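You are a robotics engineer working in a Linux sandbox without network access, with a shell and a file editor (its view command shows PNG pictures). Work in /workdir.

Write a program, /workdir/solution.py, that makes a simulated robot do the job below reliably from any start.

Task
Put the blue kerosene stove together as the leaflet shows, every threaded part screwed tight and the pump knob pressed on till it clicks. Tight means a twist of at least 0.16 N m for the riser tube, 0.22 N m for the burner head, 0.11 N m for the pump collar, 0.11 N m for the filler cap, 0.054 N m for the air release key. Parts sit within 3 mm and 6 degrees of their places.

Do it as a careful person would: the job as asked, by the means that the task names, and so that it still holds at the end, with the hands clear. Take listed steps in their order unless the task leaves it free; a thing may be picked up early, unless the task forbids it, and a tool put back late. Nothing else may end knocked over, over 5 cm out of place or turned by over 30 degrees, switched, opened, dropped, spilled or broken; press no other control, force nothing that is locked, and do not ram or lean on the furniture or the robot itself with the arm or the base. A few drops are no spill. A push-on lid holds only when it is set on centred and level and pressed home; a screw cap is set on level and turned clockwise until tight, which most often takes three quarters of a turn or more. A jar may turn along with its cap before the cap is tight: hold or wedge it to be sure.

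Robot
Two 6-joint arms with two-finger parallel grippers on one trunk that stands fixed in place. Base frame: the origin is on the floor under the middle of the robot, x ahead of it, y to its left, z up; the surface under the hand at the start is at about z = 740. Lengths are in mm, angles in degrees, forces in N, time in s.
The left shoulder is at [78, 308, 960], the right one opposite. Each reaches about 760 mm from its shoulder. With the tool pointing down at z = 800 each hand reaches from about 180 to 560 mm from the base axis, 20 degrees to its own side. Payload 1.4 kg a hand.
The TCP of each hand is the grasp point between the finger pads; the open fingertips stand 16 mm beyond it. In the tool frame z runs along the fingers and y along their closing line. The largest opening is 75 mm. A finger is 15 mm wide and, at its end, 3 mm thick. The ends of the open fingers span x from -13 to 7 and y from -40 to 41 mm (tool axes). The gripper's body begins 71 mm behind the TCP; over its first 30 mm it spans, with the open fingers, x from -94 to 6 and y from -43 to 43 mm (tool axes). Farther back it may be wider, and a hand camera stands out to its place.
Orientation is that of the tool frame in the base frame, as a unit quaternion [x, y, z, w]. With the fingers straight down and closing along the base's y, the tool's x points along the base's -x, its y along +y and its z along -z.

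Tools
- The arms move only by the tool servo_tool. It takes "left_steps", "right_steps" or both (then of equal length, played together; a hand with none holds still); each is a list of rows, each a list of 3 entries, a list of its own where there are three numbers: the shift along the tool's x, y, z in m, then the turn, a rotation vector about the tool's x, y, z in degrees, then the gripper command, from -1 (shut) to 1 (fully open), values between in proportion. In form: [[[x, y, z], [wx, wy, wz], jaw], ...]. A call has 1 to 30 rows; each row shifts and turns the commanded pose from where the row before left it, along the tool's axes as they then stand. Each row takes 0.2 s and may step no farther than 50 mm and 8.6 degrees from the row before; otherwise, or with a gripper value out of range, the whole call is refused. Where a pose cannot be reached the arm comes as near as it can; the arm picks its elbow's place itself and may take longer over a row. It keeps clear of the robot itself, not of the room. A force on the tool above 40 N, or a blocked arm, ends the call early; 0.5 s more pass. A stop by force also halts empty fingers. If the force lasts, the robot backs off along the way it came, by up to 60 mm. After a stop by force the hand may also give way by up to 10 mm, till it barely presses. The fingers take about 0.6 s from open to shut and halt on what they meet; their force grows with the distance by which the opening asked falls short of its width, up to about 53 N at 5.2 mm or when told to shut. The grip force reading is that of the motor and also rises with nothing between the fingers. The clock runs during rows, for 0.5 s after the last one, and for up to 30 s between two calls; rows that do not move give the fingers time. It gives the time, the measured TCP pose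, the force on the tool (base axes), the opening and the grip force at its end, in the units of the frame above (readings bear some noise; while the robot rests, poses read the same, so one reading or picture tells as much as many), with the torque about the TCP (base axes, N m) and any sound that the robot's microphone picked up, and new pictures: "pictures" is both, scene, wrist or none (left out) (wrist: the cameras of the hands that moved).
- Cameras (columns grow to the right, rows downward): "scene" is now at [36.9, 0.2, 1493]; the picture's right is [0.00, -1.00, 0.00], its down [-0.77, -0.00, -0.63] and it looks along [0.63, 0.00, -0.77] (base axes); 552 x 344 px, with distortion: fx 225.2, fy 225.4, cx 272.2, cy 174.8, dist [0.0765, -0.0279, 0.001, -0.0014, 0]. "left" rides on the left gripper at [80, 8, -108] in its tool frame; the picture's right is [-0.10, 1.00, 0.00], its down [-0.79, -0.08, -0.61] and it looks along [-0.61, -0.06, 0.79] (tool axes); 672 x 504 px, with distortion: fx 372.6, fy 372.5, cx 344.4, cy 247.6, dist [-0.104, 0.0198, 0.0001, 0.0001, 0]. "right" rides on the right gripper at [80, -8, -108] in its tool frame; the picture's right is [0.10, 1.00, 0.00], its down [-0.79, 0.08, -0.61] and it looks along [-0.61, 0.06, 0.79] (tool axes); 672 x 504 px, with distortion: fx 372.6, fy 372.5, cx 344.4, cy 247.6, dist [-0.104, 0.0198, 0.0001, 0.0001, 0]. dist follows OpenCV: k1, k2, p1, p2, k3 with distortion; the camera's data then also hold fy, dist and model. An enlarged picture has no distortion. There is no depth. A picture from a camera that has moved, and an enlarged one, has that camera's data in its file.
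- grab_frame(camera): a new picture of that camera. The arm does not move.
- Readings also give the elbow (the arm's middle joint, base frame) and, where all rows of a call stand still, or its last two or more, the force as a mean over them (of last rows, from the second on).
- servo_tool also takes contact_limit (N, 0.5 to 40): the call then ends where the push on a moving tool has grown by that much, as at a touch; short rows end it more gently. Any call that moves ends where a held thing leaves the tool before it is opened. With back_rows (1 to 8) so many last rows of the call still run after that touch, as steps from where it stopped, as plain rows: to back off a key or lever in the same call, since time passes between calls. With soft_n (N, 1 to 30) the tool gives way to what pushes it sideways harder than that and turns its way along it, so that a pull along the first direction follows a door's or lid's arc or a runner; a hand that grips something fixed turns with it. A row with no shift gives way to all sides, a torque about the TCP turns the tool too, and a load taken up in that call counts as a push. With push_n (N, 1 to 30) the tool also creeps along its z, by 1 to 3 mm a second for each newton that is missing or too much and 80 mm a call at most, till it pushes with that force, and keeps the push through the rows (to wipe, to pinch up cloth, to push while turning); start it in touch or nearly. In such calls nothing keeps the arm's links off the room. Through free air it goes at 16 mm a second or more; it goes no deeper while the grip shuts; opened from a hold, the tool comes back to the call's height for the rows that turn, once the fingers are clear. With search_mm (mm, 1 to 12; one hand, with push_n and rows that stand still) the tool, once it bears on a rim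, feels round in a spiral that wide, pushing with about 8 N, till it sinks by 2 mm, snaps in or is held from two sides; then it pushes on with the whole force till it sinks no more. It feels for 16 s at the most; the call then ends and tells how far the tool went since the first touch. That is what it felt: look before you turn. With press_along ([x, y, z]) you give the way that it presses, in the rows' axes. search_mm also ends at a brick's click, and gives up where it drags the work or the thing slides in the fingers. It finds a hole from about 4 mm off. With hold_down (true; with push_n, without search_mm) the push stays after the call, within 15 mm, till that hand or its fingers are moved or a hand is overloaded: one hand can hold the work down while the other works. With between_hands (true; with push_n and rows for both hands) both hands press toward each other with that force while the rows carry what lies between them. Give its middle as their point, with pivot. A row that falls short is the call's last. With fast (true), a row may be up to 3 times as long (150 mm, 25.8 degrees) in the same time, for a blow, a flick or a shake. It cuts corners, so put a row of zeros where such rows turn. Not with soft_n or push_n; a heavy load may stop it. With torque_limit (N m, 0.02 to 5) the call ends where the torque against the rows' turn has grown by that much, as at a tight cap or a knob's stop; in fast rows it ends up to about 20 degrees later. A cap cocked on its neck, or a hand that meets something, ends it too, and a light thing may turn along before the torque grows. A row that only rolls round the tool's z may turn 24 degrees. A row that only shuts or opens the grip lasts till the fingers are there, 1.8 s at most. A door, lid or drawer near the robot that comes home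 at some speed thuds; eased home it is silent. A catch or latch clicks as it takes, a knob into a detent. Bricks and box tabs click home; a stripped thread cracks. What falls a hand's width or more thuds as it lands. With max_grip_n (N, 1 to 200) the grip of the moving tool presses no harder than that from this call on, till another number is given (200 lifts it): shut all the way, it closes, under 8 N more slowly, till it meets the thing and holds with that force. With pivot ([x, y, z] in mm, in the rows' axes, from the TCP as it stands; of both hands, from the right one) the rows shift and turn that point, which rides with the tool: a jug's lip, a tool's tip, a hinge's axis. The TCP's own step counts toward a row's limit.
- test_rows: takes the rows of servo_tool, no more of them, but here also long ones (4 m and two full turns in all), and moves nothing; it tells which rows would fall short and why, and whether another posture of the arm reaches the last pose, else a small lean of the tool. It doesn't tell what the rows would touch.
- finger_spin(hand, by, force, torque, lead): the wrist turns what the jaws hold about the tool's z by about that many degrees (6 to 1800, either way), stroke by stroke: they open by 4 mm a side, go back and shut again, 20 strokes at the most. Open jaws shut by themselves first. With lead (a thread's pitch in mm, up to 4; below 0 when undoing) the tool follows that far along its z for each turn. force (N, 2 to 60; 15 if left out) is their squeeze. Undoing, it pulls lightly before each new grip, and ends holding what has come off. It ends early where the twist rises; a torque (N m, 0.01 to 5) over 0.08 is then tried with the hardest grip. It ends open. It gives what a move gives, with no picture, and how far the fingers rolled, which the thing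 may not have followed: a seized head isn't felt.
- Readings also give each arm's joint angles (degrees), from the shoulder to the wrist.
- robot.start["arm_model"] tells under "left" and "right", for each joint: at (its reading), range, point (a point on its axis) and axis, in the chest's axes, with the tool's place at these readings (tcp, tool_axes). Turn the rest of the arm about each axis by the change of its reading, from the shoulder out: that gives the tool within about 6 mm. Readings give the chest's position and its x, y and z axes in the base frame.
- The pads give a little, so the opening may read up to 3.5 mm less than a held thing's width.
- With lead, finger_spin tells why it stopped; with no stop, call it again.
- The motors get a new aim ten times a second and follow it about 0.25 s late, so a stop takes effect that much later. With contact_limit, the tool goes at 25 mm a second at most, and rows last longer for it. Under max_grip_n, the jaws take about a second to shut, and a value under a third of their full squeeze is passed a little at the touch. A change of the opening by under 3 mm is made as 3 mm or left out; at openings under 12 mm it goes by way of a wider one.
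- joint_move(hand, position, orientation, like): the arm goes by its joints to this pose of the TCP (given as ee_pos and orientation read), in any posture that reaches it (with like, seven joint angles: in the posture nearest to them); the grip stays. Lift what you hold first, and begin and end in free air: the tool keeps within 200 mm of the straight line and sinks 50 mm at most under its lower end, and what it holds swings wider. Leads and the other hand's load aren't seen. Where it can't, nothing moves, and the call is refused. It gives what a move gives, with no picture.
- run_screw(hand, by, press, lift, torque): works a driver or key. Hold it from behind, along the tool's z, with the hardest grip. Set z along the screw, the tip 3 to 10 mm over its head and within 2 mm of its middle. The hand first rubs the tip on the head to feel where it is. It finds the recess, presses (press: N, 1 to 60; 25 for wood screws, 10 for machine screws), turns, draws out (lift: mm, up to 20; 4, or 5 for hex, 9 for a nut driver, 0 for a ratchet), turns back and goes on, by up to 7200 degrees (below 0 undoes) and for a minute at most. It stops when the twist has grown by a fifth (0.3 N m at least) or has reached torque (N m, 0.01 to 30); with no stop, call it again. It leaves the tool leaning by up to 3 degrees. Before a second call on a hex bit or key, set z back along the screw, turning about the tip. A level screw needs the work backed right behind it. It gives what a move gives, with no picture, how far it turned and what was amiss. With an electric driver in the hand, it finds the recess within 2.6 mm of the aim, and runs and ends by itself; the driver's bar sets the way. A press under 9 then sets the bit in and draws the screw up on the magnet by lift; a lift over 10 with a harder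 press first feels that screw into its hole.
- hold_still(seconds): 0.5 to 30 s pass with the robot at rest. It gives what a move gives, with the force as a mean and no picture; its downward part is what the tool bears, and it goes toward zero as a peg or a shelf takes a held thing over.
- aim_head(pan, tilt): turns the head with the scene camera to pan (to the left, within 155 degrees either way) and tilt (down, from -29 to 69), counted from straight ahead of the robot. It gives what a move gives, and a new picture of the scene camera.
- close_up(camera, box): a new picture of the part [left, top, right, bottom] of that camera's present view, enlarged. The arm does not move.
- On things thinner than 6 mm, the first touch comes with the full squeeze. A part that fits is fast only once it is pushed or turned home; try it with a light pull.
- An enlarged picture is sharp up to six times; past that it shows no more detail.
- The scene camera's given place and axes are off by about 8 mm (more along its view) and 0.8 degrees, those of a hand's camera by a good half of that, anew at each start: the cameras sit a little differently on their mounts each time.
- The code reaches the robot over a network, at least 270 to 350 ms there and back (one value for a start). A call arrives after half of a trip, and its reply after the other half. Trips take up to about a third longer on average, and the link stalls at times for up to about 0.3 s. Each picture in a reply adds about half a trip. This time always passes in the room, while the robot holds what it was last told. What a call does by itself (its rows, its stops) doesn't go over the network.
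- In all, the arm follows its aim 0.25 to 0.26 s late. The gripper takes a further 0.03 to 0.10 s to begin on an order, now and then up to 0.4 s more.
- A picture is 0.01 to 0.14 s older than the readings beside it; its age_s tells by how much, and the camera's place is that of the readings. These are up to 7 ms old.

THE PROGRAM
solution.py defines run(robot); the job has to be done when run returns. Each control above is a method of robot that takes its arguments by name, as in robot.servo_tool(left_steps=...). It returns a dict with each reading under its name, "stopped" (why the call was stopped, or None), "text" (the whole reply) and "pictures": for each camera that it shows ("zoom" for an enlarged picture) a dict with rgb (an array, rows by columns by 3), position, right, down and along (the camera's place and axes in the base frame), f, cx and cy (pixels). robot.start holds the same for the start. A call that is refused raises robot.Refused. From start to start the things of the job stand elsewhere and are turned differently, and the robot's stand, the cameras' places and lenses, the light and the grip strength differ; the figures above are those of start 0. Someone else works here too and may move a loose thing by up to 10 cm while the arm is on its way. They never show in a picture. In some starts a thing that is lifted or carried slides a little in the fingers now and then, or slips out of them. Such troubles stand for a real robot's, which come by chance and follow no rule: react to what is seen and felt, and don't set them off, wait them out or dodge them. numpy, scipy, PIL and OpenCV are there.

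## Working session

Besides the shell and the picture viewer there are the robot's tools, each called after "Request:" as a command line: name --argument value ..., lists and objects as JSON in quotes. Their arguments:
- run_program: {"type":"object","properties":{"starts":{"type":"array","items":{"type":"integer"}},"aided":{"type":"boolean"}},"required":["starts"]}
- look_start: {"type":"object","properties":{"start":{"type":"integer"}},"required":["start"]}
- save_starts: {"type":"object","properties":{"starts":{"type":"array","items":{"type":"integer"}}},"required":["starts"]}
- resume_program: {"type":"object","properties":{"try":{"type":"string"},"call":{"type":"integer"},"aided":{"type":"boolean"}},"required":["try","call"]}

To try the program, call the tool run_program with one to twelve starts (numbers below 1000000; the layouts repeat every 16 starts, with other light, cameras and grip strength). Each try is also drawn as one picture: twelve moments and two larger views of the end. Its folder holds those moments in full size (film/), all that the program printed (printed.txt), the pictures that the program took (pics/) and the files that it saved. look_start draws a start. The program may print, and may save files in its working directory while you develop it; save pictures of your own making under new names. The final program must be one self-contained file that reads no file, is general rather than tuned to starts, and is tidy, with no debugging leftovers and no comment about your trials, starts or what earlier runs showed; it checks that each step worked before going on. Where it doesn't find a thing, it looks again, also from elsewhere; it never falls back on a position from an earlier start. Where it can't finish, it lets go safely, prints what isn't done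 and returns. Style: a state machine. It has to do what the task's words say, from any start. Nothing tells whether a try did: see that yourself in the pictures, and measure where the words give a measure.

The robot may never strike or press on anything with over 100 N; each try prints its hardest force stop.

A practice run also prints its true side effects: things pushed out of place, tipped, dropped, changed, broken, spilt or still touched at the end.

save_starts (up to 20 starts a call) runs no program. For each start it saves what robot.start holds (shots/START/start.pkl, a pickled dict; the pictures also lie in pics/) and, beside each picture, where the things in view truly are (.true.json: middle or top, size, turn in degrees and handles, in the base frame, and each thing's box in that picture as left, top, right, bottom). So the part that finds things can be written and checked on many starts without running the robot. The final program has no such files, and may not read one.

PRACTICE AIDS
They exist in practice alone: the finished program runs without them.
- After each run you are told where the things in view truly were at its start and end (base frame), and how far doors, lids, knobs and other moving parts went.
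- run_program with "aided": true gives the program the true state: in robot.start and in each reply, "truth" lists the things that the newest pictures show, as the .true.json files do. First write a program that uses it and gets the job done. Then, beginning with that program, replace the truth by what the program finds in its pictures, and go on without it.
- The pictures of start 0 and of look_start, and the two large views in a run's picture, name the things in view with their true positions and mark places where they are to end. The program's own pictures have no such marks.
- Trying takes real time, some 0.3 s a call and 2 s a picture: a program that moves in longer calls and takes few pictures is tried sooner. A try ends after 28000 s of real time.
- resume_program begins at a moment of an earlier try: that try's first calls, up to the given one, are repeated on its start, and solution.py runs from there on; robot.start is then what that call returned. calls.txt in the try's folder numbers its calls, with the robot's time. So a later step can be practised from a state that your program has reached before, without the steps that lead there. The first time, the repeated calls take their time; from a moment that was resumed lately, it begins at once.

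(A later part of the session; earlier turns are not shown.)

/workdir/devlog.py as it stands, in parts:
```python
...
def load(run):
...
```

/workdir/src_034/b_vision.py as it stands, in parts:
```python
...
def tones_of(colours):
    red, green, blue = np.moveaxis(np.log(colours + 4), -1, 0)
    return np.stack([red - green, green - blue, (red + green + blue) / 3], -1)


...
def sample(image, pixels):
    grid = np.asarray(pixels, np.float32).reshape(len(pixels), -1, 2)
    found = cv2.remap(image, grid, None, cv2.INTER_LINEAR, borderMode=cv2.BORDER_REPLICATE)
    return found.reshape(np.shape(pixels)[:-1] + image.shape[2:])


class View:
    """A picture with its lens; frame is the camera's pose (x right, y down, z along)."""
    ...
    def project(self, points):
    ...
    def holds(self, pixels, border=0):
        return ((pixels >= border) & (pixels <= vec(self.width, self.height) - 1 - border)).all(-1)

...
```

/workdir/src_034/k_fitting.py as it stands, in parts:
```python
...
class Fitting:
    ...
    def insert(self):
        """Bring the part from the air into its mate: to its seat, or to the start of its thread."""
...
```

```bash
cd /workdir && grep -n "likeness\|tones_of\|TONES\|View(" src/*.py | cut -c1-190; python3 - <<'E'
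import cv2,numpy as np
d='runs/034_start552/p/';e='runs/034_start553/p/'
r=[]
for d in (d,e):
    ims=[cv2.resize(cv2.imread(d+f),(560,380)) for f in ('001_s.png','002_r.png','003_l.png')]
    r.append(np.hstack(ims))
cv2.imwrite('v/a.png',np.vstack(r))
E
```

```text
src/b_vision.py:10:TONES = np.array([(np.nan, np.nan, np.nan), (0, 0, 0), (-0.8, -0.75, -0.1), (0, 0.5, 0), (-0.22, -0.25, 0.3),
src/b_vision.py:16:def tones_of(colours):
src/b_vision.py:76:    def likeness(self):
src/b_vision.py:78:        tones = tones_of(self.smooth)
src/b_vision.py:258:        expected = np.nan_to_num(TONES[after] - TONES[before])
src/b_vision.py:261:        share = (np.gradient(tones_of(colours), step, axis=1) * (expected * TONE_WEIGHTS)[:, None]).sum(2)
src/c_search.py:46:        mask = (view.likeness[kind.material] * self.clear > 0.5).astype(np.uint8)
src/c_search.py:79:            image = clear if material is None else sample(view.likeness[material], outer) * clear
src/c_search.py:81:        shown = {material: total(drawn == material) for material in set(np.unique(drawn)) & set(view.likeness) - {WOOD}}
src/g_bench.py:22:    return View(robot.close_up(camera=camera, box=box)['pictures']['zoom'])
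src/g_bench.py:29:    bare = sample(view.likeness[WOOD], view.project(points)).mean(1) > 0.25
src/g_bench.py:81:        view = View(self.robot.aim_head(pan=aim[0], tilt=aim[1])['pictures']['scene'])
src/h_hand.py:27:        self.lens = View(robot.start['pictures'][side])
src/h_hand.py:208:            view = View(self.robot.grab_frame(camera=self.side)['pictures'][self.side])
```

View /workdir/v/a.png

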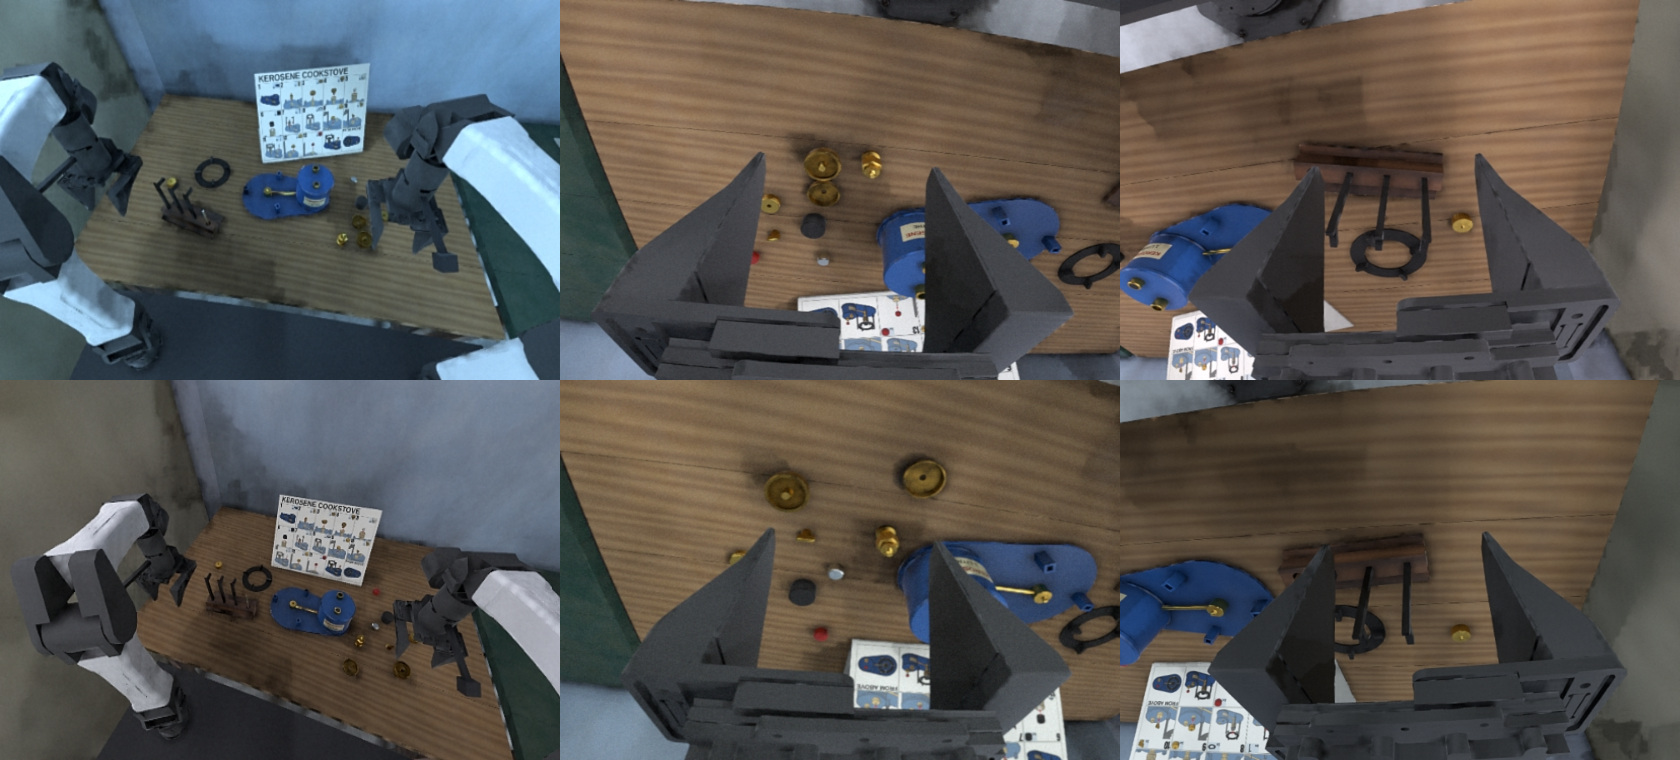

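Request:
save_starts --starts '[720,721,722,723,724,725,726,727,728,729,730,731,732,733,734,735,736,737,738,739]'

```text
shots/720: start.pkl, pics/000_scene.true.json, pics/000_right.true.json, pics/000_left.true.json
shots/721: start.pkl, pics/000_scene.true.json, pics/000_right.true.json, pics/000_left.true.json
shots/722: start.pkl, pics/000_scene.true.json, pics/000_right.true.json, pics/000_left.true.json
shots/723: start.pkl, pics/000_scene.true.json, pics/000_right.true.json, pics/000_left.true.json
shots/724: start.pkl, pics/000_scene.true.json, pics/000_right.true.json, pics/000_left.true.json
shots/725: start.pkl, pics/000_scene.true.json, pics/000_right.true.json, pics/000_left.true.json
shots/726: start.pkl, pics/000_scene.true.json, pics/000_right.true.json, pics/000_left.true.json
shots/727: start.pkl, pics/000_scene.true.json, pics/000_right.true.json, pics/000_left.true.json
shots/728: start.pkl, pics/000_scene.true.json, pics/000_right.true.json, pics/000_left.true.json
shots/729: start.pkl, pics/000_scene.true.json, pics/000_right.true.json, pics/000_left.true.json
shots/730: start.pkl, pics/000_scene.true.json, pics/000_right.true.json, pics/000_left.true.json
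shots/731: start.pkl, pics/000_scene.true.json, pics/000_right.true.json, pics/000_left.true.json
shots/732: start.pkl, pics/000_scene.true.json, pics/000_right.true.json, pics/000_left.true.json
shots/733: start.pkl, pics/000_scene.true.json, pics/000_right.true.json, pics/000_left.true.json
shots/734: start.pkl, pics/000_scene.true.json, pics/000_right.true.json, pics/000_left.true.json
shots/735: start.pkl, pics/000_scene.true.json, pics/000_right.true.json, pics/000_left.true.json
shots/736: start.pkl, pics/000_scene.true.json, pics/000_right.true.json, pics/000_left.true.json
shots/737: start.pkl, pics/000_scene.true.json, pics/000_right.true.json, pics/000_left.true.json
shots/738: start.pkl, pics/000_scene.true.json, pics/000_right.true.json, pics/000_left.true.json
shots/739: start.pkl, pics/000_scene.true.json, pics/000_right.true.json, pics/000_left.true.json
```

Request:
save_starts --starts '[740,741,742,743,744,745,746,747,748,749,750,751,752,753,754,755,756,757,758,552]'

```text
shots/740: start.pkl, pics/000_scene.true.json, pics/000_right.true.json, pics/000_left.true.json
shots/741: start.pkl, pics/000_scene.true.json, pics/000_right.true.json, pics/000_left.true.json
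shots/742: start.pkl, pics/000_scene.true.json, pics/000_right.true.json, pics/000_left.true.json
shots/743: start.pkl, pics/000_scene.true.json, pics/000_right.true.json, pics/000_left.true.json
shots/744: start.pkl, pics/000_scene.true.json, pics/000_right.true.json, pics/000_left.true.json
shots/745: start.pkl, pics/000_scene.true.json, pics/000_right.true.json, pics/000_left.true.json
shots/746: start.pkl, pics/000_scene.true.json, pics/000_right.true.json, pics/000_left.true.json
shots/747: start.pkl, pics/000_scene.true.json, pics/000_right.true.json, pics/000_left.true.json
shots/748: start.pkl, pics/000_scene.true.json, pics/000_right.true.json, pics/000_left.true.json
shots/749: start.pkl, pics/000_scene.true.json, pics/000_right.true.json, pics/000_left.true.json
shots/750: start.pkl, pics/000_scene.true.json, pics/000_right.true.json, pics/000_left.true.json
shots/751: start.pkl, pics/000_scene.true.json, pics/000_right.true.json, pics/000_left.true.json
shots/752: start.pkl, pics/000_scene.true.json, pics/000_right.true.json, pics/000_left.true.json
shots/753: start.pkl, pics/000_scene.true.json, pics/000_right.true.json, pics/000_left.true.json
shots/754: start.pkl, pics/000_scene.true.json, pics/000_right.true.json, pics/000_left.true.json
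shots/755: start.pkl, pics/000_scene.true.json, pics/000_right.true.json, pics/000_left.true.json
shots/756: start.pkl, pics/000_scene.true.json, pics/000_right.true.json, pics/000_left.true.json
shots/757: start.pkl, pics/000_scene.true.json, pics/000_right.true.json, pics/000_left.true.json
shots/758: start.pkl, pics/000_scene.true.json, pics/000_right.true.json, pics/000_left.true.json
shots/552: start.pkl, pics/000_scene.true.json, pics/000_right.true.json, pics/000_left.true.json
```

```bash
cd /workdir && cat src/h_hand.py
```

```text
from g_bench import *


# ---------------------------------------------------------------------------
# An arm with its gripper and camera
# ---------------------------------------------------------------------------

ARM_ERRORS = {'offsets': ([0] * 6, [1, 1, 1, 2.5, 2.5, 2.5]),
              'backlash': ([0.19, 0.02, 0.02, 0.1, 0.15, 0.08], [0.05] * 6),
              'droop': ([0] * 6, [0.01, 0.5, 0.5, 0.5, 0.5, 0.5]),
              'tool': ([0] * 6, [4, 4, 4, 1.5, 1.5, 1.5]),
              'base': ([0] * 6, [4, 4, 3, 0.4, 0.4, 0.7])}
CLEAR_SIGHT = unit(vec(-0.3, -0.02, 1))
OPEN = 75.0
PINCH = vec(-1, 0, 8)
WRIST_MOTORS, MOTOR_RADIUS = np.array([(0, 0, 0), (0, 0, -WRIST), (58, 0, -WRIST)]), 30.0
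SLIDES = [vec(x, 0, z) for x, z in ((0, 0), (2, -8), (0, -4), (2, 6), (6, 0), (-6, 0))]


class Hand(Drive):
    """Poses here are where the tool truly is, as far as the belief tells."""

    def __init__(self, robot, side, bench):
        self.bench, self.belief = bench, bench.belief
        super().__init__(robot, side)
        self.unknowns = self.belief.add(*(np.ravel(column) for column in zip(*ARM_ERRORS.values())))
        self.lens = View(robot.start['pictures'][side])
        self.mount = inverse(read_pose(robot.start, side)) @ self.lens.told
        self.fingers = np.eye(4)
        self.parking = joints_for(self.base, pose((250, self.sign * 470, 985), tool_axes(self.sign * 40, 10)))

    @property
    def held(self):
        return next(iter(self.bench.load_of(self)), None)

    def send(self, rows, **options):
        width, going = self.width, super().send(rows, **options)
        if self.held and self.width < width - 3:
            raise Trouble(f'the {self.held.kind.name} has slipped in the fingers')
        return going

    def model(self, joints, play):
        """The pose of the camera's bracket at this posture, as a function of the unknowns."""
        middle = apply(tool_at(self.base, joints), vec(-44, 0, -100))
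        levers = joint_twists(self.base, joints, middle)[0][:, 2] / 300

        def bracket(values):
            offsets, backlash, droop, slant, footing = values[self.unknowns].reshape(5, 6)
            frame = tool_at(self.base, joints + offsets - backlash * play + droop * levers)
            return nudged(frame @ nudged(np.eye(4), slant), footing, self.base)
        return bracket

    def tool_for(self, joints, play=0):
        return self.model(joints, play)(self.belief.values) @ self.fingers

    @property
    def frame(self):
        return self.tool_for(self.joints, self.play)

    def joints_for(self, tool, play=0):
        """The joint readings at which the tool truly has this pose, or comes nearest to it."""
        joints = joints_for(self.base, tool, stretch=True)
        for _ in range(3):
            wanted = tool_at(self.base, joints) @ inverse(self.tool_for(joints, play)) @ tool
            joints = joints_for(self.base, wanted, stretch=True)
        return joints

    def reaches(self, tool, slack=0.0):
        joints = joints_for(self.base, tool, stretch=True)
        near = joint_slack(joints) > -12 and self.sign * joints[0] > -INWARD_SWIVEL
        return near and joint_slack(self.joints_for(tool)) > slack

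    def outline(self, width, kind=None, grip=None):
        """Points (x, y, z, radius) of the gripper and of what it holds, in the tool's frame."""
        points = hull_points(round(width))
        points = np.c_[points, np.zeros(len(points))]
        if kind:
            load = np.vstack([kind.posts, np.c_[kind.corners, np.full(len(kind.corners), 0.01)]])
            points = np.vstack([points, np.c_[apply(grip, load[:, :3]), load[:, 3]]])
        return points

    def gap(self, tool, outline, posts):
        """The least distance to the posts and the table; fingertips and held parts may come down to the table."""
        points = np.c_[apply(tool, outline[:, :3]), outline[:, 3]]
        allowance = np.where((outline[:, 2] > -20) | (outline[:, 3] > 0), 15, 0)
        motors = apply(link_frames(self.base, joints_for(self.base, tool, stretch=True))[3], WRIST_MOTORS)
        wrist = np.c_[motors - MOTOR_RADIUS * UP, np.full(len(motors), MOTOR_RADIUS)]
        return min(gap_between(np.vstack([points, wrist]), posts), (points[:, 2] + allowance).min() - TABLE)

    def line(self, goal, step=20.0, turning=6.0, start=None):
        start = self.frame if start is None else start
        twist = twist_between(start, goal)
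        count = int(max(norm(twist[:3]) / step, norm(twist[3:]) / turning)) + 1
        return [self.joints_for(nudged(start, twist * part)) for part in np.arange(1, count + 1) / count]

    def raised(self, joints, height):
        """Joints with the tool lifted to height, tipped outward as far as the reach makes that necessary."""
        tool = tool_at(self.base, joints)
        tool[2, 3] = max(height, tool[2, 3])
        for tip in range(0, 50, 4):
            lifted = joints_for(self.base, nudged(tool, np.r_[0, 0, 0, tip * toward(joints[0] - 90)]))
            if joint_slack(lifted) > -1:
                return lifted
        return joints - vec(0, 12, 0, 0, 0, 0)

    def route(self, start, end, width):
        """A path of joints that keeps clear of the things on the table."""
        held = self.held
        outline = self.outline(self.width, held.kind, held.local) if held else self.outline(width)
        posts = self.bench.posts([held])
        ends = [self.tool_for(joints) for joints in (start, end)]
        gaps = [self.gap(tool, outline, posts) for tool in ends]
        best, widest = None, -1e9
        for lift in (None, 0, 30, 60, 100, 150, 210):
            stops = [start, end]
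            if lift is not None:
                height = max(tool[2, 3] for tool in ends) + lift
                stops[1:1] = [self.raised(joints, height) for joints in stops]
            path = [joints for pair in zip(stops, stops[1:]) for joints in self.between(*pair)]
            least = 1e9
            for joints in path:
                tool = self.tool_for(joints)
                wanted = min([28] + [gap + 0.25 * norm(tool[:3, 3] - near[:3, 3]) for gap, near in zip(gaps, ends)])
                least = min(least, self.gap(tool, outline, posts) - wanted + 1)
            if least > widest:
                best, widest = path, least
            if least >= 0:
                break
        DEV.say('tight route', round(widest)) if widest < 0 else None  # dev
        return best

    def between(self, start, end):
        """Joints on the way from start to end, a row apart."""
        tools = [tool_at(self.base, joints) for joints in np.linspace(start, end, 5)]
        steps = [twist_between(*pair) for pair in zip(tools, tools[1:])]
        count = 4 * max(max(norm(step[:3]) / 48, norm(step[3:]) / 13) for step in steps)
        return list(np.linspace(start, end, int(count + 0.97) + 1)[1:])

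    def travel(self, goal, jaw=None):
        """Go to a pose, or to joints, through free air."""
        end = self.joints_for(goal) if goal.ndim == 2 else goal
        path = self.route(self.joints, end, max(self.jaw, jaw or 0))
        self.follow(path + [end], jaw, fast=True)

    def go(self, goal, jaw=None, step=20.0):
        self.follow(self.line(goal, step), jaw)

    def park(self):
        if abs(self.joints - self.parking).max() > 8:
            self.travel(self.parking)

    def exact_joints(self, goal):
        """Joints for a pose near by, allowing for the play that the move there takes up."""
        change = self.joints_for(goal, self.play) - self.joints
        return self.joints_for(goal, np.clip(self.play + change / 0.15, -1, 1))

    def fine_joints(self, point, target):
        """Joints that bring a point of the tool to target by the shoulder and the wrist alone."""
        used = SHOULDER_ONLY + WRIST_ONLY > 0
        joints, play = self.joints.copy(), np.where(used, 1.0, self.play)
        for _ in range(3):
            shifts = joint_twists(self.base, joints, apply(tool_at(self.base, joints), point))[0]
            joints[used] += np.degrees(np.linalg.solve(shifts[used].T, target - apply(self.tool_for(joints, play), point)))
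        return joints

    def miss(self, goal, point):
        """How far a point that rides with the tool is from where the goal would have it."""
        return apply(goal, point) - apply(self.frame, point)

    def place_at(self, goal, point, tolerance, step=8.0):
        """Go straight to a pose near by, and correct till a point of the tool is within tolerance sideways."""
        self.follow(self.line(goal, step)[:-1] + [self.exact_joints(goal)])
        misses = [self.miss(goal, point)]  # dev
        for _ in range(4):
            miss = self.miss(goal, point)
            if norm(miss * (1, 1, 0.5)) < tolerance or norm(self.reply[self.side + '_wrist_force']) > 20:
                break
            self.creep(self.exact_joints(goal))
            misses.append(self.miss(goal, point))  # dev
        DEV.say('place_at', misses)  # dev

    def shut(self, **options):
        self.send(self.rows([self.order] * 2, 0), **options)

    def let_go(self, jaw):
        """Open, with the motors' push taken off first."""
        self.send(self.rows([self.joints + self.sag]) + self.rows([self.order] * 2, min(jaw, OPEN)))

    def seeing(self, point, distance, pitch, roll, lean=0.0):
        """A tool pose from which point shows clear of the fingers."""
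        axes = tool_axes(heading(point - self.base), pitch) @ turn([lean, 0, 0]) @ turn([0, 0, roll])
        return pose(point - axes @ (self.mount[:3, 3] + distance * CLEAR_SIGHT), axes)

    def visit(self, point, distance, roll=0.0, lean=0.0, pitch=0):
        """Go where the camera shows point, as upright as the reach allows; False if there is no such place."""
        outline, posts = self.outline(OPEN), self.bench.posts()
        for pitch in (*range(pitch, 56, 5), *range(pitch - 5, -31, -5)):
            tool = self.seeing(point, distance, pitch, roll, lean)
            if self.reaches(tool, 2) and self.gap(tool, outline, posts) > 35:
                self.travel(tool, OPEN)
                return True
        return False

    def look(self, at=None, magnify=1.0):
        bracket = self.model(self.joints, self.play)
        self.lens.frame = bracket(self.belief.values) @ self.mount
        if at is None:
            view = View(self.robot.grab_frame(camera=self.side)['pictures'][self.side])
        else:
            view = zoomed(self.robot, self.side, self.lens, at, magnify)
        view.place, view.unknowns = lambda values: bracket(values) @ self.mount, self.unknowns
        view.frame, view.tool = self.lens.frame, self.frame
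        view.gripper = [(gripper_shapes(self.width), view.tool)]
        DEV.view(view, self.bench, self)  # dev
        return view

    def find_fingers(self, view):
        """Measure where the fingers stand before the camera."""
        view.gripper = [(gripper_shapes(self.width)[4:], view.tool)]
        fit = fit_body([view], finger_shapes(self.width), view.tool, [5, 5, 5, 0.01, 0.01, 0.01], 12, TABLE, self.bench.bodies())
        DEV.say(self.side, 'fingers', (inverse(view.tool) @ fit.frame)[:3, 3], round(fit.support, 2))  # dev
        if fit.support > 0.6:
            self.fingers = self.fingers @ inverse(view.tool) @ fit.frame
        return fit.support > 0.6

    def inspect(self, views, expected):
        """Measure how the held part lies in the fingers; it may have slid or tipped."""
        part, view = self.held, views[0]
        axes = block_diag(view.tool[:3, :3], view.tool[:3, :3])
        others = self.bench.bodies([part])
        starts = [(slide, (2, 0.7, 2, 0.6, 0.8, 1.5), 6) for slide in SLIDES]
        starts.insert(1, (SLIDES[0], (5, 1, 5, 1, 7, 2), 14 if part.kind.large else 7))
        fits = []
        for slide, spread, reach in starts:
            fits.append(fit_body(views, part.kind.shapes, view.tool @ shifted(expected, slide),
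                                 axes @ np.diag(np.square(spread)) @ axes.T, reach, TABLE, others, apply(view.tool, PINCH)))
            DEV.say('in hand', twist_between(expected, inverse(view.tool) @ fits[-1].frame), fits[-1].support, fits[-1].clarity, fits[-1].count)  # dev
            if fits[-1].support > 0.9:
                break
        best = max(fits, key=lambda fit: fit.clarity + 0.03 * (fit is fits[0])
                   - 0.004 * norm(twist_between(view.tool @ expected, fit.frame)))
        if best.support > 0.45:
            part.local = inverse(view.tool) @ best.frame
        return best.support > 0.45

    def locate_tank(self, views):
        """The tank's pose as these views show it, which near by is truer than the belief's."""
        fit = self.bench.sight_tank(views)
        if not fit:
            raise Trouble('the tank is not in sight')
        return self.frame @ inverse(views[0].tool) @ fit.frame
```

```bash
cd /workdir && cat src/e_arm.py; cat src/d_chain.py
```

```text
from d_chain import *

SIDES = {'left': 1, 'right': -1}
STIFFNESS = vec(80, 80, 80, 10, 10, 10) * 1000 * math.pi / 180
USUAL_FRICTION = vec(0.4, 1.5, 1.3, 1.1, 1.05, 0.8)
TRAILING = vec(0, 0, 0, 0.4, 0.4, 0.4)
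SHOULDER_ONLY, WRIST_ONLY = vec(0, 1, 0, 0, 0, 0), vec(0, 0, 0, 1, 1, 0)


def read_pose(reply, side):
    return pose(reply[side + '_ee_pos'], Rotation.from_quat(reply[side + '_orientation']).as_matrix())


class Drive:
    """Moves the joints of one arm along given paths, leading each joint by the friction that it has shown."""

    def __init__(self, robot, side):
        self.robot, self.side, self.sign = robot, side, SIDES[side]
        model = robot.start['arm_model'][side]
        self.base = vec(*model['point'][0][:2], model['point'][1][2]) + robot.start['chest position']
        self.joints, self.sounds = None, ''
        self.play = np.zeros(6)
        self.read(robot.start)
        self.halt()
        self.sag, self.friction = vec(0, 0, -0.5, 0.3, 0, 0), USUAL_FRICTION.copy()
        self.jaw, self.adrift = 75.0, False

    def read(self, reply):
        self.reply = reply
        self.sounds += reply.get('heard') or ''
        angles = np.array(reply[self.side + '_joint angles'])[[0, 1, 3, 4, 5, 6]] - vec(0, 0, 0, 0, 90, 0)
        angles *= vec(-self.sign, 1, 1, 1, self.sign, -self.sign)
        tool = tool_at(self.base, angles)
        shifts, axes = joint_twists(self.base, angles, tool[:3, 3])
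        slopes = np.vstack([np.radians(shifts.T) * 0.5, axes.T * 0.8, np.eye(6)])
        gap = twist_between(tool, read_pose(reply, self.side)) * vec(0.5, 0.5, 0.5, 0.8, 0.8, 0.8)
        joints = angles + np.linalg.lstsq(slopes, np.r_[gap, np.zeros(6)], rcond=None)[0]
        if self.joints is not None:
            self.play = np.clip(self.play + (joints - self.joints) / 0.15, -1, 1)
        self.joints = joints
        self.width = reply[self.side + '_grip_width']

    def load_for(self, joints, force, point=0 * UP):
        """By how much the motors must lead for a point of the tool to give this force (N)."""
        return joint_twists(self.base, joints, apply(tool_at(self.base, joints), point))[0] @ force / STIFFNESS

    def force_for(self, shift):
        """The force that would move the free tool by shift."""
        shifts, _ = joint_twists(self.base, self.joints, tool_at(self.base, self.joints)[:3, 3])
        return np.linalg.solve(np.radians(shifts.T / STIFFNESS) @ shifts, shift)

    def orders(self, path, start=None):
        """Motor orders that take the joints along path; each joint is led by its friction, the way it has to go."""
        at = before = self.joints if start is None else start
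        orders = []
        for index, joints in enumerate(path):
            moving = abs(joints - at) > 0.04
            self.way = np.where(moving, np.sign(joints - at), self.way)
            pace = (joints - before) * TRAILING * (index < len(path) - 1)
            orders.append(joints + self.sag + self.way * self.friction + pace)
            at, before = np.where(moving, joints, at), joints
        return orders

    def rows(self, orders, jaw=None, counts=None, fast=False):
        rows = []
        self.jaw = self.jaw if jaw is None else jaw
        orders = np.clip(orders, LOWEST - 3.5, HIGHEST + 3.5)
        for order, count in zip(orders, self.row_counts(orders, fast) if counts is None else counts):
            for part in np.linspace(self.order, order, count + 1)[1:]:
                aim = tool_at(self.base, part)
                step = twist_between(np.eye(4), inverse(self.aim) @ aim)
                rows.append([(step[:3] / 1000).tolist(), step[3:].tolist(), float(np.clip(self.jaw / 37.5 - 1, -1, 1))])
                self.aim = aim
            self.order = order
        return rows

    def row_counts(self, orders, fast=False):
        aims = [self.aim] + [tool_at(self.base, order) for order in orders]
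        steps = [twist_between(*pair) / (3 if fast else 1) for pair in zip(aims, aims[1:])]
        return [int(max(norm(step[:3]) / 45, norm(step[3:]) / 8)) + 1 for step in steps]

    def send(self, rows, **options):
        return play_rows({self: rows}, **options)

    def jump(self, joints):
        """Go to joints by the robot's own planning, which also sets the commanded pose anew."""
        tool = tool_at(self.base, joints)
        self.read(self.robot.joint_move(hand=self.side, position=tool[:3, 3].tolist(),
                                        orientation=Rotation.from_matrix(tool[:3, :3]).as_quat().tolist(),
                                        like=list(self.reply[self.side + '_joint angles'])))
        self.order, self.aim, self.way, self.adrift = joints, tool, np.zeros(6), False

    def anchor(self):
        """Get the commanded pose in hand again, after the robot has changed it by itself."""
        try:
            self.jump(np.clip(self.joints + self.sag, LOWEST - 3.5, HIGHEST + 3.5))
        except self.robot.Refused as refusal:
            DEV.say('anchor refused', str(refusal)[:150])  # dev
            self.adrift = True

    def halt(self):
        self.order, self.aim, self.way = self.joints, tool_at(self.base, self.joints), np.zeros(6)

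    def follow(self, path, jaw=None, fast=False):
        """Go along a path through free air, and learn from where the joints come to rest."""
        start = self.joints
        before = ([start] + path)[-2]
        easing = [0.25 * before + 0.75 * path[-1]] if abs(path[-1] - before).max() > 1.5 else []
        orders = self.orders(path[:-1] + easing + path[-1:])
        if self.send(self.rows(orders + orders[-1:] * (3 if fast else 1), jaw, fast=fast), fast=fast):
            miss = np.clip(path[-1] - self.joints, -1.5, 1.5) * (abs(self.joints - start) > 0.5)
            self.sag += 0.4 * miss
            self.friction = np.clip(self.friction + 0.3 * miss * self.way, 0.4 * USUAL_FRICTION, 1.6 * USUAL_FRICTION)

    def press(self, path, force):
        """Go along a path on which the tool may meet something, and end pressing down with force."""
        orders = self.orders(path + path[-1:])
        shares = ramp(np.arange(len(orders)), len(orders) - 3, len(orders) - 1)
        load = self.load_for(path[-1], -force * UP)
        self.send(self.rows([order + share * load for order, share in zip(orders, shares)]))

    def bear(self, path, force, point):
        """Go along a path while a point of the tool bears on something with force."""
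        orders = [order + self.load_for(joints, force, point) for order, joints in zip(self.orders(path), path)]
        self.send(self.rows(orders))

    def point_wrist(self, joints):
        """Move the shoulder, then bring the wrist up to its angles from below; the other joints rest."""
        rest = self.joints + self.sag
        move = (joints - self.joints) * SHOULDER_ONLY
        ahead, lead = (joints - self.joints) * WRIST_ONLY, self.friction * WRIST_ONLY
        lifted = rest + move + np.sign(move) * self.friction
        back = np.minimum(ahead, 0) - 0.5 * WRIST_ONLY - lead
        orders = [lifted + self.way * lead] * bool(move.any())
        orders += [lifted + wrist for wrist in (back, back, ahead + lead - 0.3 * WRIST_ONLY, ahead + lead, ahead + lead)]
        self.send(self.rows(orders + [rest + move + ahead + 0.4 * lead]))
        self.sag += 0.8 * np.clip(joints - self.joints, -0.6, 0.6) * WRIST_ONLY
        self.way = 0.4 * WRIST_ONLY

    def land(self, joints, force, point):
        """Lower the shoulder alone to its angle, and on till a point of the tool bears on something with force."""
        start = self.order + (self.joints + self.sag + 0.8 * self.friction - self.order) * SHOULDER_ONLY
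        end = self.order + (joints + self.sag + self.friction - self.order) * SHOULDER_ONLY
        load = self.load_for(joints, -force * UP, point)
        self.send(self.rows([start, (start + end) / 2, end, end + 0.4 * load]))
        self.way[1] = 1
        for _ in range(4):
            before = self.joints[1]
            self.send(self.rows([self.order + 0.6 * load * SHOULDER_ONLY] * 2))
            DEV.say('  land', (self.joints[1] - before) / (0.6 * load[1]), (self.joints - joints)[1])  # dev
            if self.joints[1] - before < 0.25 * load[1] and self.joints[1] > joints[1] - 0.35:
                break

    def urge(self, rest, forces, point):
        """From the motor orders rest, push a point of the tool sideways with each of the forces in turn."""
        loads = [self.load_for(self.joints, force, point) for force in forces]
        self.send(self.rows([rest + load + np.tanh(load / 0.3) * self.friction * WRIST_ONLY for load in loads]))

    def creep(self, joints):
        """Make up for the little by which the joints have missed."""
        miss, lead = joints - self.joints, self.order - self.joints - self.sag
        onward = np.sign(miss) * lead > 0.6 * self.friction
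        order = np.where(onward, self.order + miss, joints + self.sag + 0.9 * np.sign(miss) * self.friction)
        order = np.where(abs(miss) > 0.1, order, self.order)
        self.way = np.where(abs(miss) > 0.1, np.sign(miss), self.way)
        self.send(self.rows([order, order]))


def play_rows(rows_of, **options):
    """Play the rows of one arm or of both together; False if a stop has ended them."""
    robot, count = next(iter(rows_of)).robot, max(len(rows) for rows in rows_of.values())
    for first in range(0, count, 30):
        reply = robot.servo_tool(**{arm.side + '_steps': rows[first:first + 30] for arm, rows in rows_of.items()},
                                 **options)
        cut_short = reply['stopped'] or next((key for key in reply if 'out of reach' in key), None)
        for arm in rows_of:
            arm.read(reply)
            if cut_short:
                arm.halt()
            if cut_short or arm.adrift and first + 30 >= count:
                arm.anchor()
        if cut_short:
            return False
    return True
from c_search import *


# ---------------------------------------------------------------------------
# Kinematics. Joints: swivel, shoulder, elbow, wrist pitch, wrist yaw, roll
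# ---------------------------------------------------------------------------

SHOULDER, UPPER_ARM, FOREARM, WRIST, HAND = vec(20, 0, 0), vec(0, 0, 264), vec(245, 0, 60), 74.0, vec(44, 0, 166.3)
# Near its full stretch the arm strays from its readings, so the elbow is kept well bent.
LOWEST, HIGHEST = vec(-140, -80, 44, -84, -84, -114), vec(140, 112, 168, 84, 84, 114)
# Swivelled farther toward the other side, the arm meets the trunk.
INWARD_SWIVEL = 67


def link_frames(base, joints):
    """The frames at the six joints and the tool's frame."""
    swivel, shoulder, elbow, pitch, yaw, roll = joints
    frames = [flat_pose(base, swivel)]
    for offset, rotation in ((SHOULDER, turn([0, shoulder, 0])), (UPPER_ARM, turn([0, elbow - 90, 0])),
                             (FOREARM, turn([0, pitch - 90, 0])), (-UP * WRIST, turn([yaw, 0, 0])),
                             (0 * UP, TOOL_DOWN @ turn([0, 0, roll])), (HAND, None)):
        frames.append(frames[-1] @ pose(offset, rotation))
    return frames


def tool_at(base, joints):
    return link_frames(base, joints)[-1]


def joints_for(base, tool, stretch=False):
    """The joints that give this tool pose, or None where it lies beyond the stretched arm."""
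    wrist = apply(tool, -HAND) - base
    swivel = heading(wrist)
    axes = turn([0, 0, -swivel]) @ tool[:3, :3] @ TOOL_DOWN
    tilt = math.atan2(axes[0, 2], axes[2, 2])
    yaw = -math.degrees(math.asin(np.clip(axes[1, 2], -1, 1)))
    roll = -math.degrees(math.atan2(axes[1, 0], axes[1, 1]))
    out, up = math.hypot(*wrist[:2]) + WRIST * math.sin(tilt) - SHOULDER[0], wrist[2] + WRIST * math.cos(tilt)
    upper, fore = norm(UPPER_ARM), norm(FOREARM)
    cosine = (out * out + up * up - upper ** 2 - fore ** 2) / (2 * upper * fore)
    if abs(cosine) > 1 and not stretch:
        return None
    bend = math.acos(np.clip(cosine, -1, 1))
    shoulder = math.degrees(math.atan2(out, up) - math.atan2(fore * math.sin(bend), upper + fore * math.cos(bend)))
    elbow = math.degrees(bend + math.atan2(FOREARM[2], FOREARM[0]))
    return vec(swivel, shoulder, elbow, math.degrees(tilt) + 180 - shoulder - elbow, yaw, roll)


def joint_slack(joints):
    """How many degrees the joints stand inside their working ranges."""
    return -90.0 if joints is None else float(np.minimum(joints - LOWEST, HIGHEST - joints).min())


def joint_twists(base, joints, point):
    """Per joint, the motion of a point on the tool (mm per radian) and the joint's axis."""
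    frames = link_frames(base, joints)
    axes = np.array([frame[:3, column] for frame, column in zip(frames, (2, 1, 1, 1, 0, 2))])
    return np.cross(axes, point - np.array([frame[:3, 3] for frame in frames[:6]])), axes
```

```bash
cd /workdir && cat > tone2.py <<'E'
import pickle,glob,sys,numpy as np
sys.path.insert(0,'src'); sys.path.insert(0,'.')
from b_vision import *
import b_vision
TABLE=740
R=[]
for d in sorted(glob.glob('shots/*'),key=lambda s:int(s.split('/')[1])):
    s=pickle.load(open(d+'/start.pkl','rb')); row=[]
    for c in ('scene','left','right'):
        v=View(s['pictures'][c])
        pts=np.array([(x,y,TABLE) for x in range(240,760,10) for y in range(-460,461,10)])
        px=v.project(pts); ok=v.holds(px)
        t=tones_of(sample(v.smooth,px[ok])); w=t[:,:2].sum(1)
        sel=abs(w-np.percentile(w,75))<0.2
        m=np.median(t[sel],0)
        g=v.smooth.mean(2); noise=np.median(abs(v.rgb.astype(float).mean(2)-g))
        row+=[*m,sel.mean(),noise]
    R.append(row); print(d[6:],np.round(row,2))
R=np.array(R); np.set_printoptions(precision=2,suppress=True,linewidth=200); print(R.min(0));print(R.max(0));print(R.mean(0));print(R.std(0))
E
python3 tone2.py 2>&1 | tail -150 | cut -c1-140 | awk 'NR>0' | tail -80
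```

```text
0 [0.2 0.3 4.2 0.7 1.  0.2 0.3 4.6 0.5 0.3 0.2 0.3 4.6 0.5 1.1]
1 [0.2 0.2 4.5 0.7 1.1 0.2 0.3 4.5 0.6 1.1 0.1 0.2 4.7 0.7 0.8]
2 [0.2 0.3 4.1 0.7 0.6 0.2 0.3 4.3 0.5 1.  0.2 0.3 4.5 0.7 0.7]
3 [0.2 0.3 4.4 0.7 0.9 0.2 0.2 4.5 0.6 0.9 0.2 0.2 4.6 0.7 0.6]
4 [0.2 0.3 4.3 0.8 1.  0.2 0.3 4.4 0.6 0.4 0.2 0.2 4.8 0.5 1.1]
5 [0.2 0.2 4.5 0.8 1.  0.2 0.2 4.6 0.6 0.6 0.2 0.2 4.6 0.5 0.6]
6 [0.2 0.3 4.5 0.8 0.8 0.2 0.3 4.5 0.6 0.4 0.2 0.3 4.6 0.6 0.6]
7 [0.2 0.3 4.3 0.8 1.  0.2 0.3 4.5 0.6 0.7 0.2 0.3 4.5 0.6 0.5]
8 [0.2 0.3 4.3 0.8 0.7 0.2 0.3 4.4 0.5 1.  0.2 0.3 4.4 0.6 1.1]
9 [0.3 0.3 4.2 0.6 0.6 0.3 0.3 4.3 0.6 0.5 0.2 0.3 4.6 0.6 1. ]
10 [0.2 0.3 4.4 0.8 0.7 0.3 0.3 4.3 0.6 1.  0.3 0.3 4.6 0.7 0.5]
11 [0.2 0.3 4.5 0.7 1.4 0.2 0.3 4.5 0.6 0.8 0.2 0.2 4.5 0.6 0.5]
12 [0.1 0.2 4.6 0.8 1.  0.2 0.2 4.7 0.6 0.4 0.2 0.3 4.7 0.6 0.6]
13 [0.2 0.3 4.3 0.8 0.7 0.2 0.3 4.4 0.6 0.4 0.2 0.3 4.5 0.6 0.6]
14 [0.3 0.4 4.4 0.7 0.7 0.3 0.3 4.6 0.6 0.6 0.2 0.4 4.5 0.6 0.4]
15 [0.2 0.3 4.2 0.8 0.5 0.3 0.3 4.4 0.6 0.6 0.3 0.3 4.4 0.7 0.6]
552 [-0.   0.1  4.4  0.7  0.8  0.2  0.2  4.5  0.6  0.6  0.2  0.2  4.5  0.7  0.9]
700 [0.3 0.3 4.4 0.8 1.1 0.2 0.3 4.3 0.6 0.6 0.2 0.3 4.5 0.6 0.8]
701 [0.2 0.3 4.7 0.8 1.4 0.2 0.3 4.4 0.6 0.5 0.2 0.4 4.4 0.5 0.7]
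702 [0.2 0.3 4.3 0.7 0.6 0.3 0.3 4.3 0.5 0.9 0.2 0.3 4.4 0.7 0.4]
703 [0.2 0.3 4.5 0.8 0.8 0.2 0.3 4.5 0.6 0.7 0.2 0.3 4.6 0.6 1. ]
704 [0.2 0.3 4.6 0.7 0.9 0.2 0.3 4.6 0.5 0.6 0.2 0.3 4.6 0.6 0.4]
705 [0.2 0.3 4.3 0.8 1.3 0.2 0.3 4.4 0.6 0.4 0.2 0.2 4.7 0.6 0.6]
706 [0.2 0.3 4.4 0.8 0.6 0.2 0.3 4.3 0.5 0.6 0.2 0.3 4.5 0.6 0.6]
707 [0.3 0.3 4.5 0.8 0.7 0.2 0.3 4.6 0.6 1.1 0.2 0.3 4.8 0.5 1. ]
708 [0.2 0.3 4.3 0.8 0.8 0.2 0.3 4.5 0.6 0.3 0.2 0.3 4.5 0.7 0.8]
709 [0.2 0.3 4.2 0.8 1.  0.2 0.3 4.4 0.6 0.4 0.2 0.3 4.5 0.6 0.5]
710 [0.2 0.3 4.2 0.6 1.  0.2 0.2 4.5 0.6 0.5 0.2 0.3 4.4 0.6 0.5]
711 [0.2 0.3 4.3 0.8 0.9 0.2 0.3 4.3 0.6 0.6 0.2 0.3 4.5 0.7 0.9]
712 [0.2 0.3 4.7 0.8 1.3 0.3 0.3 4.6 0.5 0.7 0.2 0.3 4.8 0.5 0.7]
713 [0.2 0.3 4.3 0.8 0.6 0.2 0.3 4.1 0.5 0.4 0.2 0.3 4.5 0.5 0.5]
714 [0.3 0.3 4.6 0.8 0.8 0.3 0.3 4.6 0.6 0.7 0.3 0.3 4.5 0.6 0.6]
715 [0.2 0.3 4.3 0.8 0.6 0.2 0.3 4.4 0.6 0.4 0.2 0.3 4.3 0.6 0.4]
716 [0.2 0.2 4.2 0.7 1.3 0.2 0.3 4.3 0.6 0.5 0.2 0.2 4.4 0.6 0.9]
717 [0.2 0.3 4.4 0.7 1.2 0.3 0.4 4.5 0.6 1.  0.3 0.3 4.6 0.7 0.5]
718 [0.2 0.3 4.5 0.7 1.3 0.3 0.3 4.7 0.6 0.4 0.3 0.3 4.7 0.5 0.8]
719 [0.2 0.3 4.3 0.8 0.7 0.3 0.4 4.4 0.6 0.7 0.2 0.3 4.3 0.7 0.3]
720 [0.2 0.3 4.6 0.7 0.8 0.2 0.3 4.5 0.5 0.3 0.3 0.3 4.8 0.6 0.7]
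721 [0.3 0.3 4.5 0.8 0.7 0.3 0.3 4.5 0.6 0.8 0.3 0.3 4.5 0.7 0.6]
722 [0.2 0.3 4.3 0.7 0.8 0.2 0.3 4.3 0.5 0.5 0.2 0.3 4.5 0.6 0.5]
723 [0.2 0.3 4.2 0.7 0.9 0.2 0.3 4.3 0.5 0.5 0.2 0.3 4.5 0.7 0.6]
724 [0.2 0.3 4.3 0.7 1.4 0.2 0.3 4.4 0.6 0.4 0.2 0.3 4.5 0.6 0.4]
725 [0.2 0.3 4.7 0.8 0.8 0.2 0.3 4.5 0.6 0.7 0.2 0.3 4.7 0.5 1.2]
726 [0.2 0.2 4.3 0.7 1.1 0.2 0.2 4.5 0.5 1.1 0.2 0.2 4.5 0.7 0.9]
727 [0.2 0.3 4.5 0.8 0.9 0.2 0.3 4.7 0.6 0.8 0.3 0.3 4.7 0.6 1. ]
728 [0.2 0.2 4.3 0.8 0.5 0.2 0.2 4.3 0.6 0.4 0.2 0.2 4.6 0.5 0.5]
729 [0.3 0.3 4.4 0.8 0.7 0.3 0.3 4.4 0.5 0.6 0.3 0.3 4.6 0.5 1. ]
730 [0.2 0.3 4.3 0.8 1.1 0.2 0.3 4.3 0.6 0.7 0.2 0.3 4.5 0.6 0.6]
731 [0.2 0.3 4.4 0.7 0.7 0.2 0.2 4.5 0.6 0.8 0.2 0.3 4.3 0.7 0.4]
732 [0.2 0.3 4.4 0.8 0.6 0.2 0.3 4.3 0.6 0.5 0.2 0.2 4.5 0.5 0.4]
733 [0.2 0.3 4.5 0.8 1.5 0.2 0.3 4.4 0.6 0.8 0.3 0.3 4.5 0.5 0.6]
734 [0.2 0.2 4.5 0.7 0.6 0.2 0.3 4.5 0.5 0.6 0.2 0.2 4.4 0.7 0.8]
735 [0.2 0.2 4.2 0.8 0.7 0.2 0.2 4.5 0.6 0.8 0.2 0.2 4.5 0.6 0.4]
736 [0.3 0.3 4.3 0.7 1.1 0.2 0.3 4.2 0.5 0.7 0.2 0.3 4.5 0.5 0.9]
737 [0.2 0.3 4.3 0.7 0.7 0.2 0.3 4.3 0.6 0.7 0.2 0.3 4.4 0.7 0.7]
738 [0.3 0.3 4.4 0.8 1.1 0.3 0.4 4.5 0.5 0.4 0.3 0.4 4.6 0.6 0.4]
739 [0.1 0.2 4.8 0.8 0.8 0.2 0.2 4.5 0.5 0.6 0.2 0.2 4.7 0.5 0.7]
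740 [0.2 0.4 4.3 0.8 0.8 0.2 0.4 4.4 0.6 0.4 0.2 0.4 4.5 0.6 0.4]
741 [0.2 0.3 4.4 0.8 1.  0.2 0.3 4.3 0.6 1.  0.2 0.2 4.6 0.5 0.8]
742 [0.2 0.3 4.2 0.6 0.7 0.3 0.3 4.5 0.6 1.  0.2 0.3 4.6 0.7 0.4]
743 [0.3 0.3 4.5 0.8 1.3 0.2 0.3 4.3 0.6 0.4 0.3 0.3 4.4 0.6 0.6]
744 [0.2 0.3 4.2 0.8 0.5 0.2 0.3 4.4 0.5 0.5 0.2 0.3 4.5 0.6 1. ]
745 [0.2 0.3 4.4 0.8 1.2 0.3 0.3 4.2 0.5 0.5 0.3 0.3 4.7 0.5 0.6]
746 [0.2 0.3 4.3 0.7 0.8 0.2 0.3 4.1 0.6 0.7 0.2 0.2 4.6 0.7 0.5]
747 [0.2 0.3 4.5 0.8 1.1 0.2 0.3 4.6 0.6 0.6 0.2 0.3 4.6 0.7 0.5]
748 [0.2 0.2 4.5 0.8 1.4 0.2 0.3 4.3 0.6 0.8 0.2 0.3 4.5 0.5 0.5]
749 [0.2 0.3 4.5 0.8 1.2 0.2 0.3 4.6 0.6 0.5 0.3 0.3 4.6 0.5 0.6]
750 [0.2 0.3 4.5 0.8 0.7 0.3 0.3 4.5 0.5 0.4 0.2 0.3 4.7 0.6 0.4]
751 [0.3 0.3 4.4 0.8 0.8 0.2 0.2 4.5 0.6 0.6 0.2 0.3 4.5 0.6 0.4]
752 [0.2 0.3 4.2 0.8 0.7 0.2 0.3 4.2 0.5 0.5 0.2 0.3 4.5 0.5 0.4]
753 [0.2 0.3 4.4 0.8 0.6 0.2 0.3 4.4 0.6 1.  0.2 0.3 4.5 0.6 1. ]
754 [0.2 0.3 4.5 0.8 1.4 0.2 0.3 4.4 0.5 0.5 0.2 0.3 4.5 0.6 0.6]
755 [0.2 0.3 4.6 0.8 1.  0.2 0.3 4.5 0.6 0.7 0.2 0.3 4.7 0.5 0.5]
756 [0.2 0.2 4.5 0.8 1.4 0.2 0.3 4.5 0.6 0.5 0.2 0.3 4.4 0.6 1.1]
757 [0.2 0.3 4.2 0.7 1.1 0.2 0.3 4.4 0.6 0.4 0.2 0.3 4.5 0.6 0.4]
758 [0.2 0.3 4.2 0.6 0.7 0.2 0.3 4.7 0.6 0.5 0.2 0.3 4.6 0.7 0.5]
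[-0.02  0.13  4.11  0.59  0.5   0.17  0.2   4.07  0.49  0.35  0.15  0.2   4.28  0.46  0.35]
[0.32 0.37 4.84 0.83 1.49 0.3  0.37 4.7  0.64 1.14 0.3  0.38 4.83 0.73 1.17]
[0.22 0.29 4.39 0.76 0.92 0.23 0.3  4.43 0.56 0.63 0.22 0.29 4.54 0.6  0.65]
[0.04 0.04 0.14 0.06 0.27 0.03 0.04 0.13 0.04 0.21 0.03 0.04 0.11 0.07 0.23]
```

```bash
cd /workdir && grep -n "=====\|SETBACK" runs/034_start550/dev.txt | cut -c1-150 | head -24
```

```text
114:319s c147 p31 ===== riser tube 144MB
166:451s c203 p36 ===== priming cup 144MB
202:501s c231 p41 ===== burner head 145MB
262:648s c295 p46 ===== inner burner cap 145MB
297:694s c321 p51 ===== outer burner cap 145MB
416:910s c436 p56 SETBACK Trouble('the outer burner cap does not go in')
426:924s c445 p58 ===== outer burner cap 145MB
455:967s c470 p63 ===== leg 145MB
660:1092s c633 p68 SETBACK Trouble('the leg does not go in')
861:1197s c785 p72 SETBACK Trouble('the leg does not go in')
1025:1301s c906 p76 SETBACK Refused('row 1 steps farther than a row can; nothing moved')
1030:1301s c907 p76 SETBACK Refused('row 1 steps farther than a row can; nothing moved')
1035:1301s c908 p76 SETBACK Refused('row 1 steps farther than a row can; nothing moved')
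1040:1301s c909 p76 SETBACK Refused('row 1 steps farther than a row can; nothing moved')
1045:1301s c910 p76 SETBACK Refused('row 1 steps farther than a row can; nothing moved')
1050:1301s c911 p76 SETBACK Refused('row 1 steps farther than a row can; nothing moved')
1055:1301s c912 p76 SETBACK Refused('row 1 steps farther than a row can; nothing moved')
1059:1311s c915 p76 ===== filler cap 145MB
1061:1311s c916 p76 SETBACK Refused('row 1 steps farther than a row can; nothing moved')
1115:1311s c916 p76 ===== pump plunger 145MB
1117:1315s c918 p76 SETBACK Refused('row 1 steps farther than a row can; nothing moved')
1120:1315s c919 p76 SETBACK Refused('row 1 steps farther than a row can; nothing moved')
1123:1315s c920 p76 SETBACK Refused('row 1 steps farther than a row can; nothing moved')
1126:1315s c921 p76 SETBACK Refused('row 1 steps farther than a row can; nothing moved')
```

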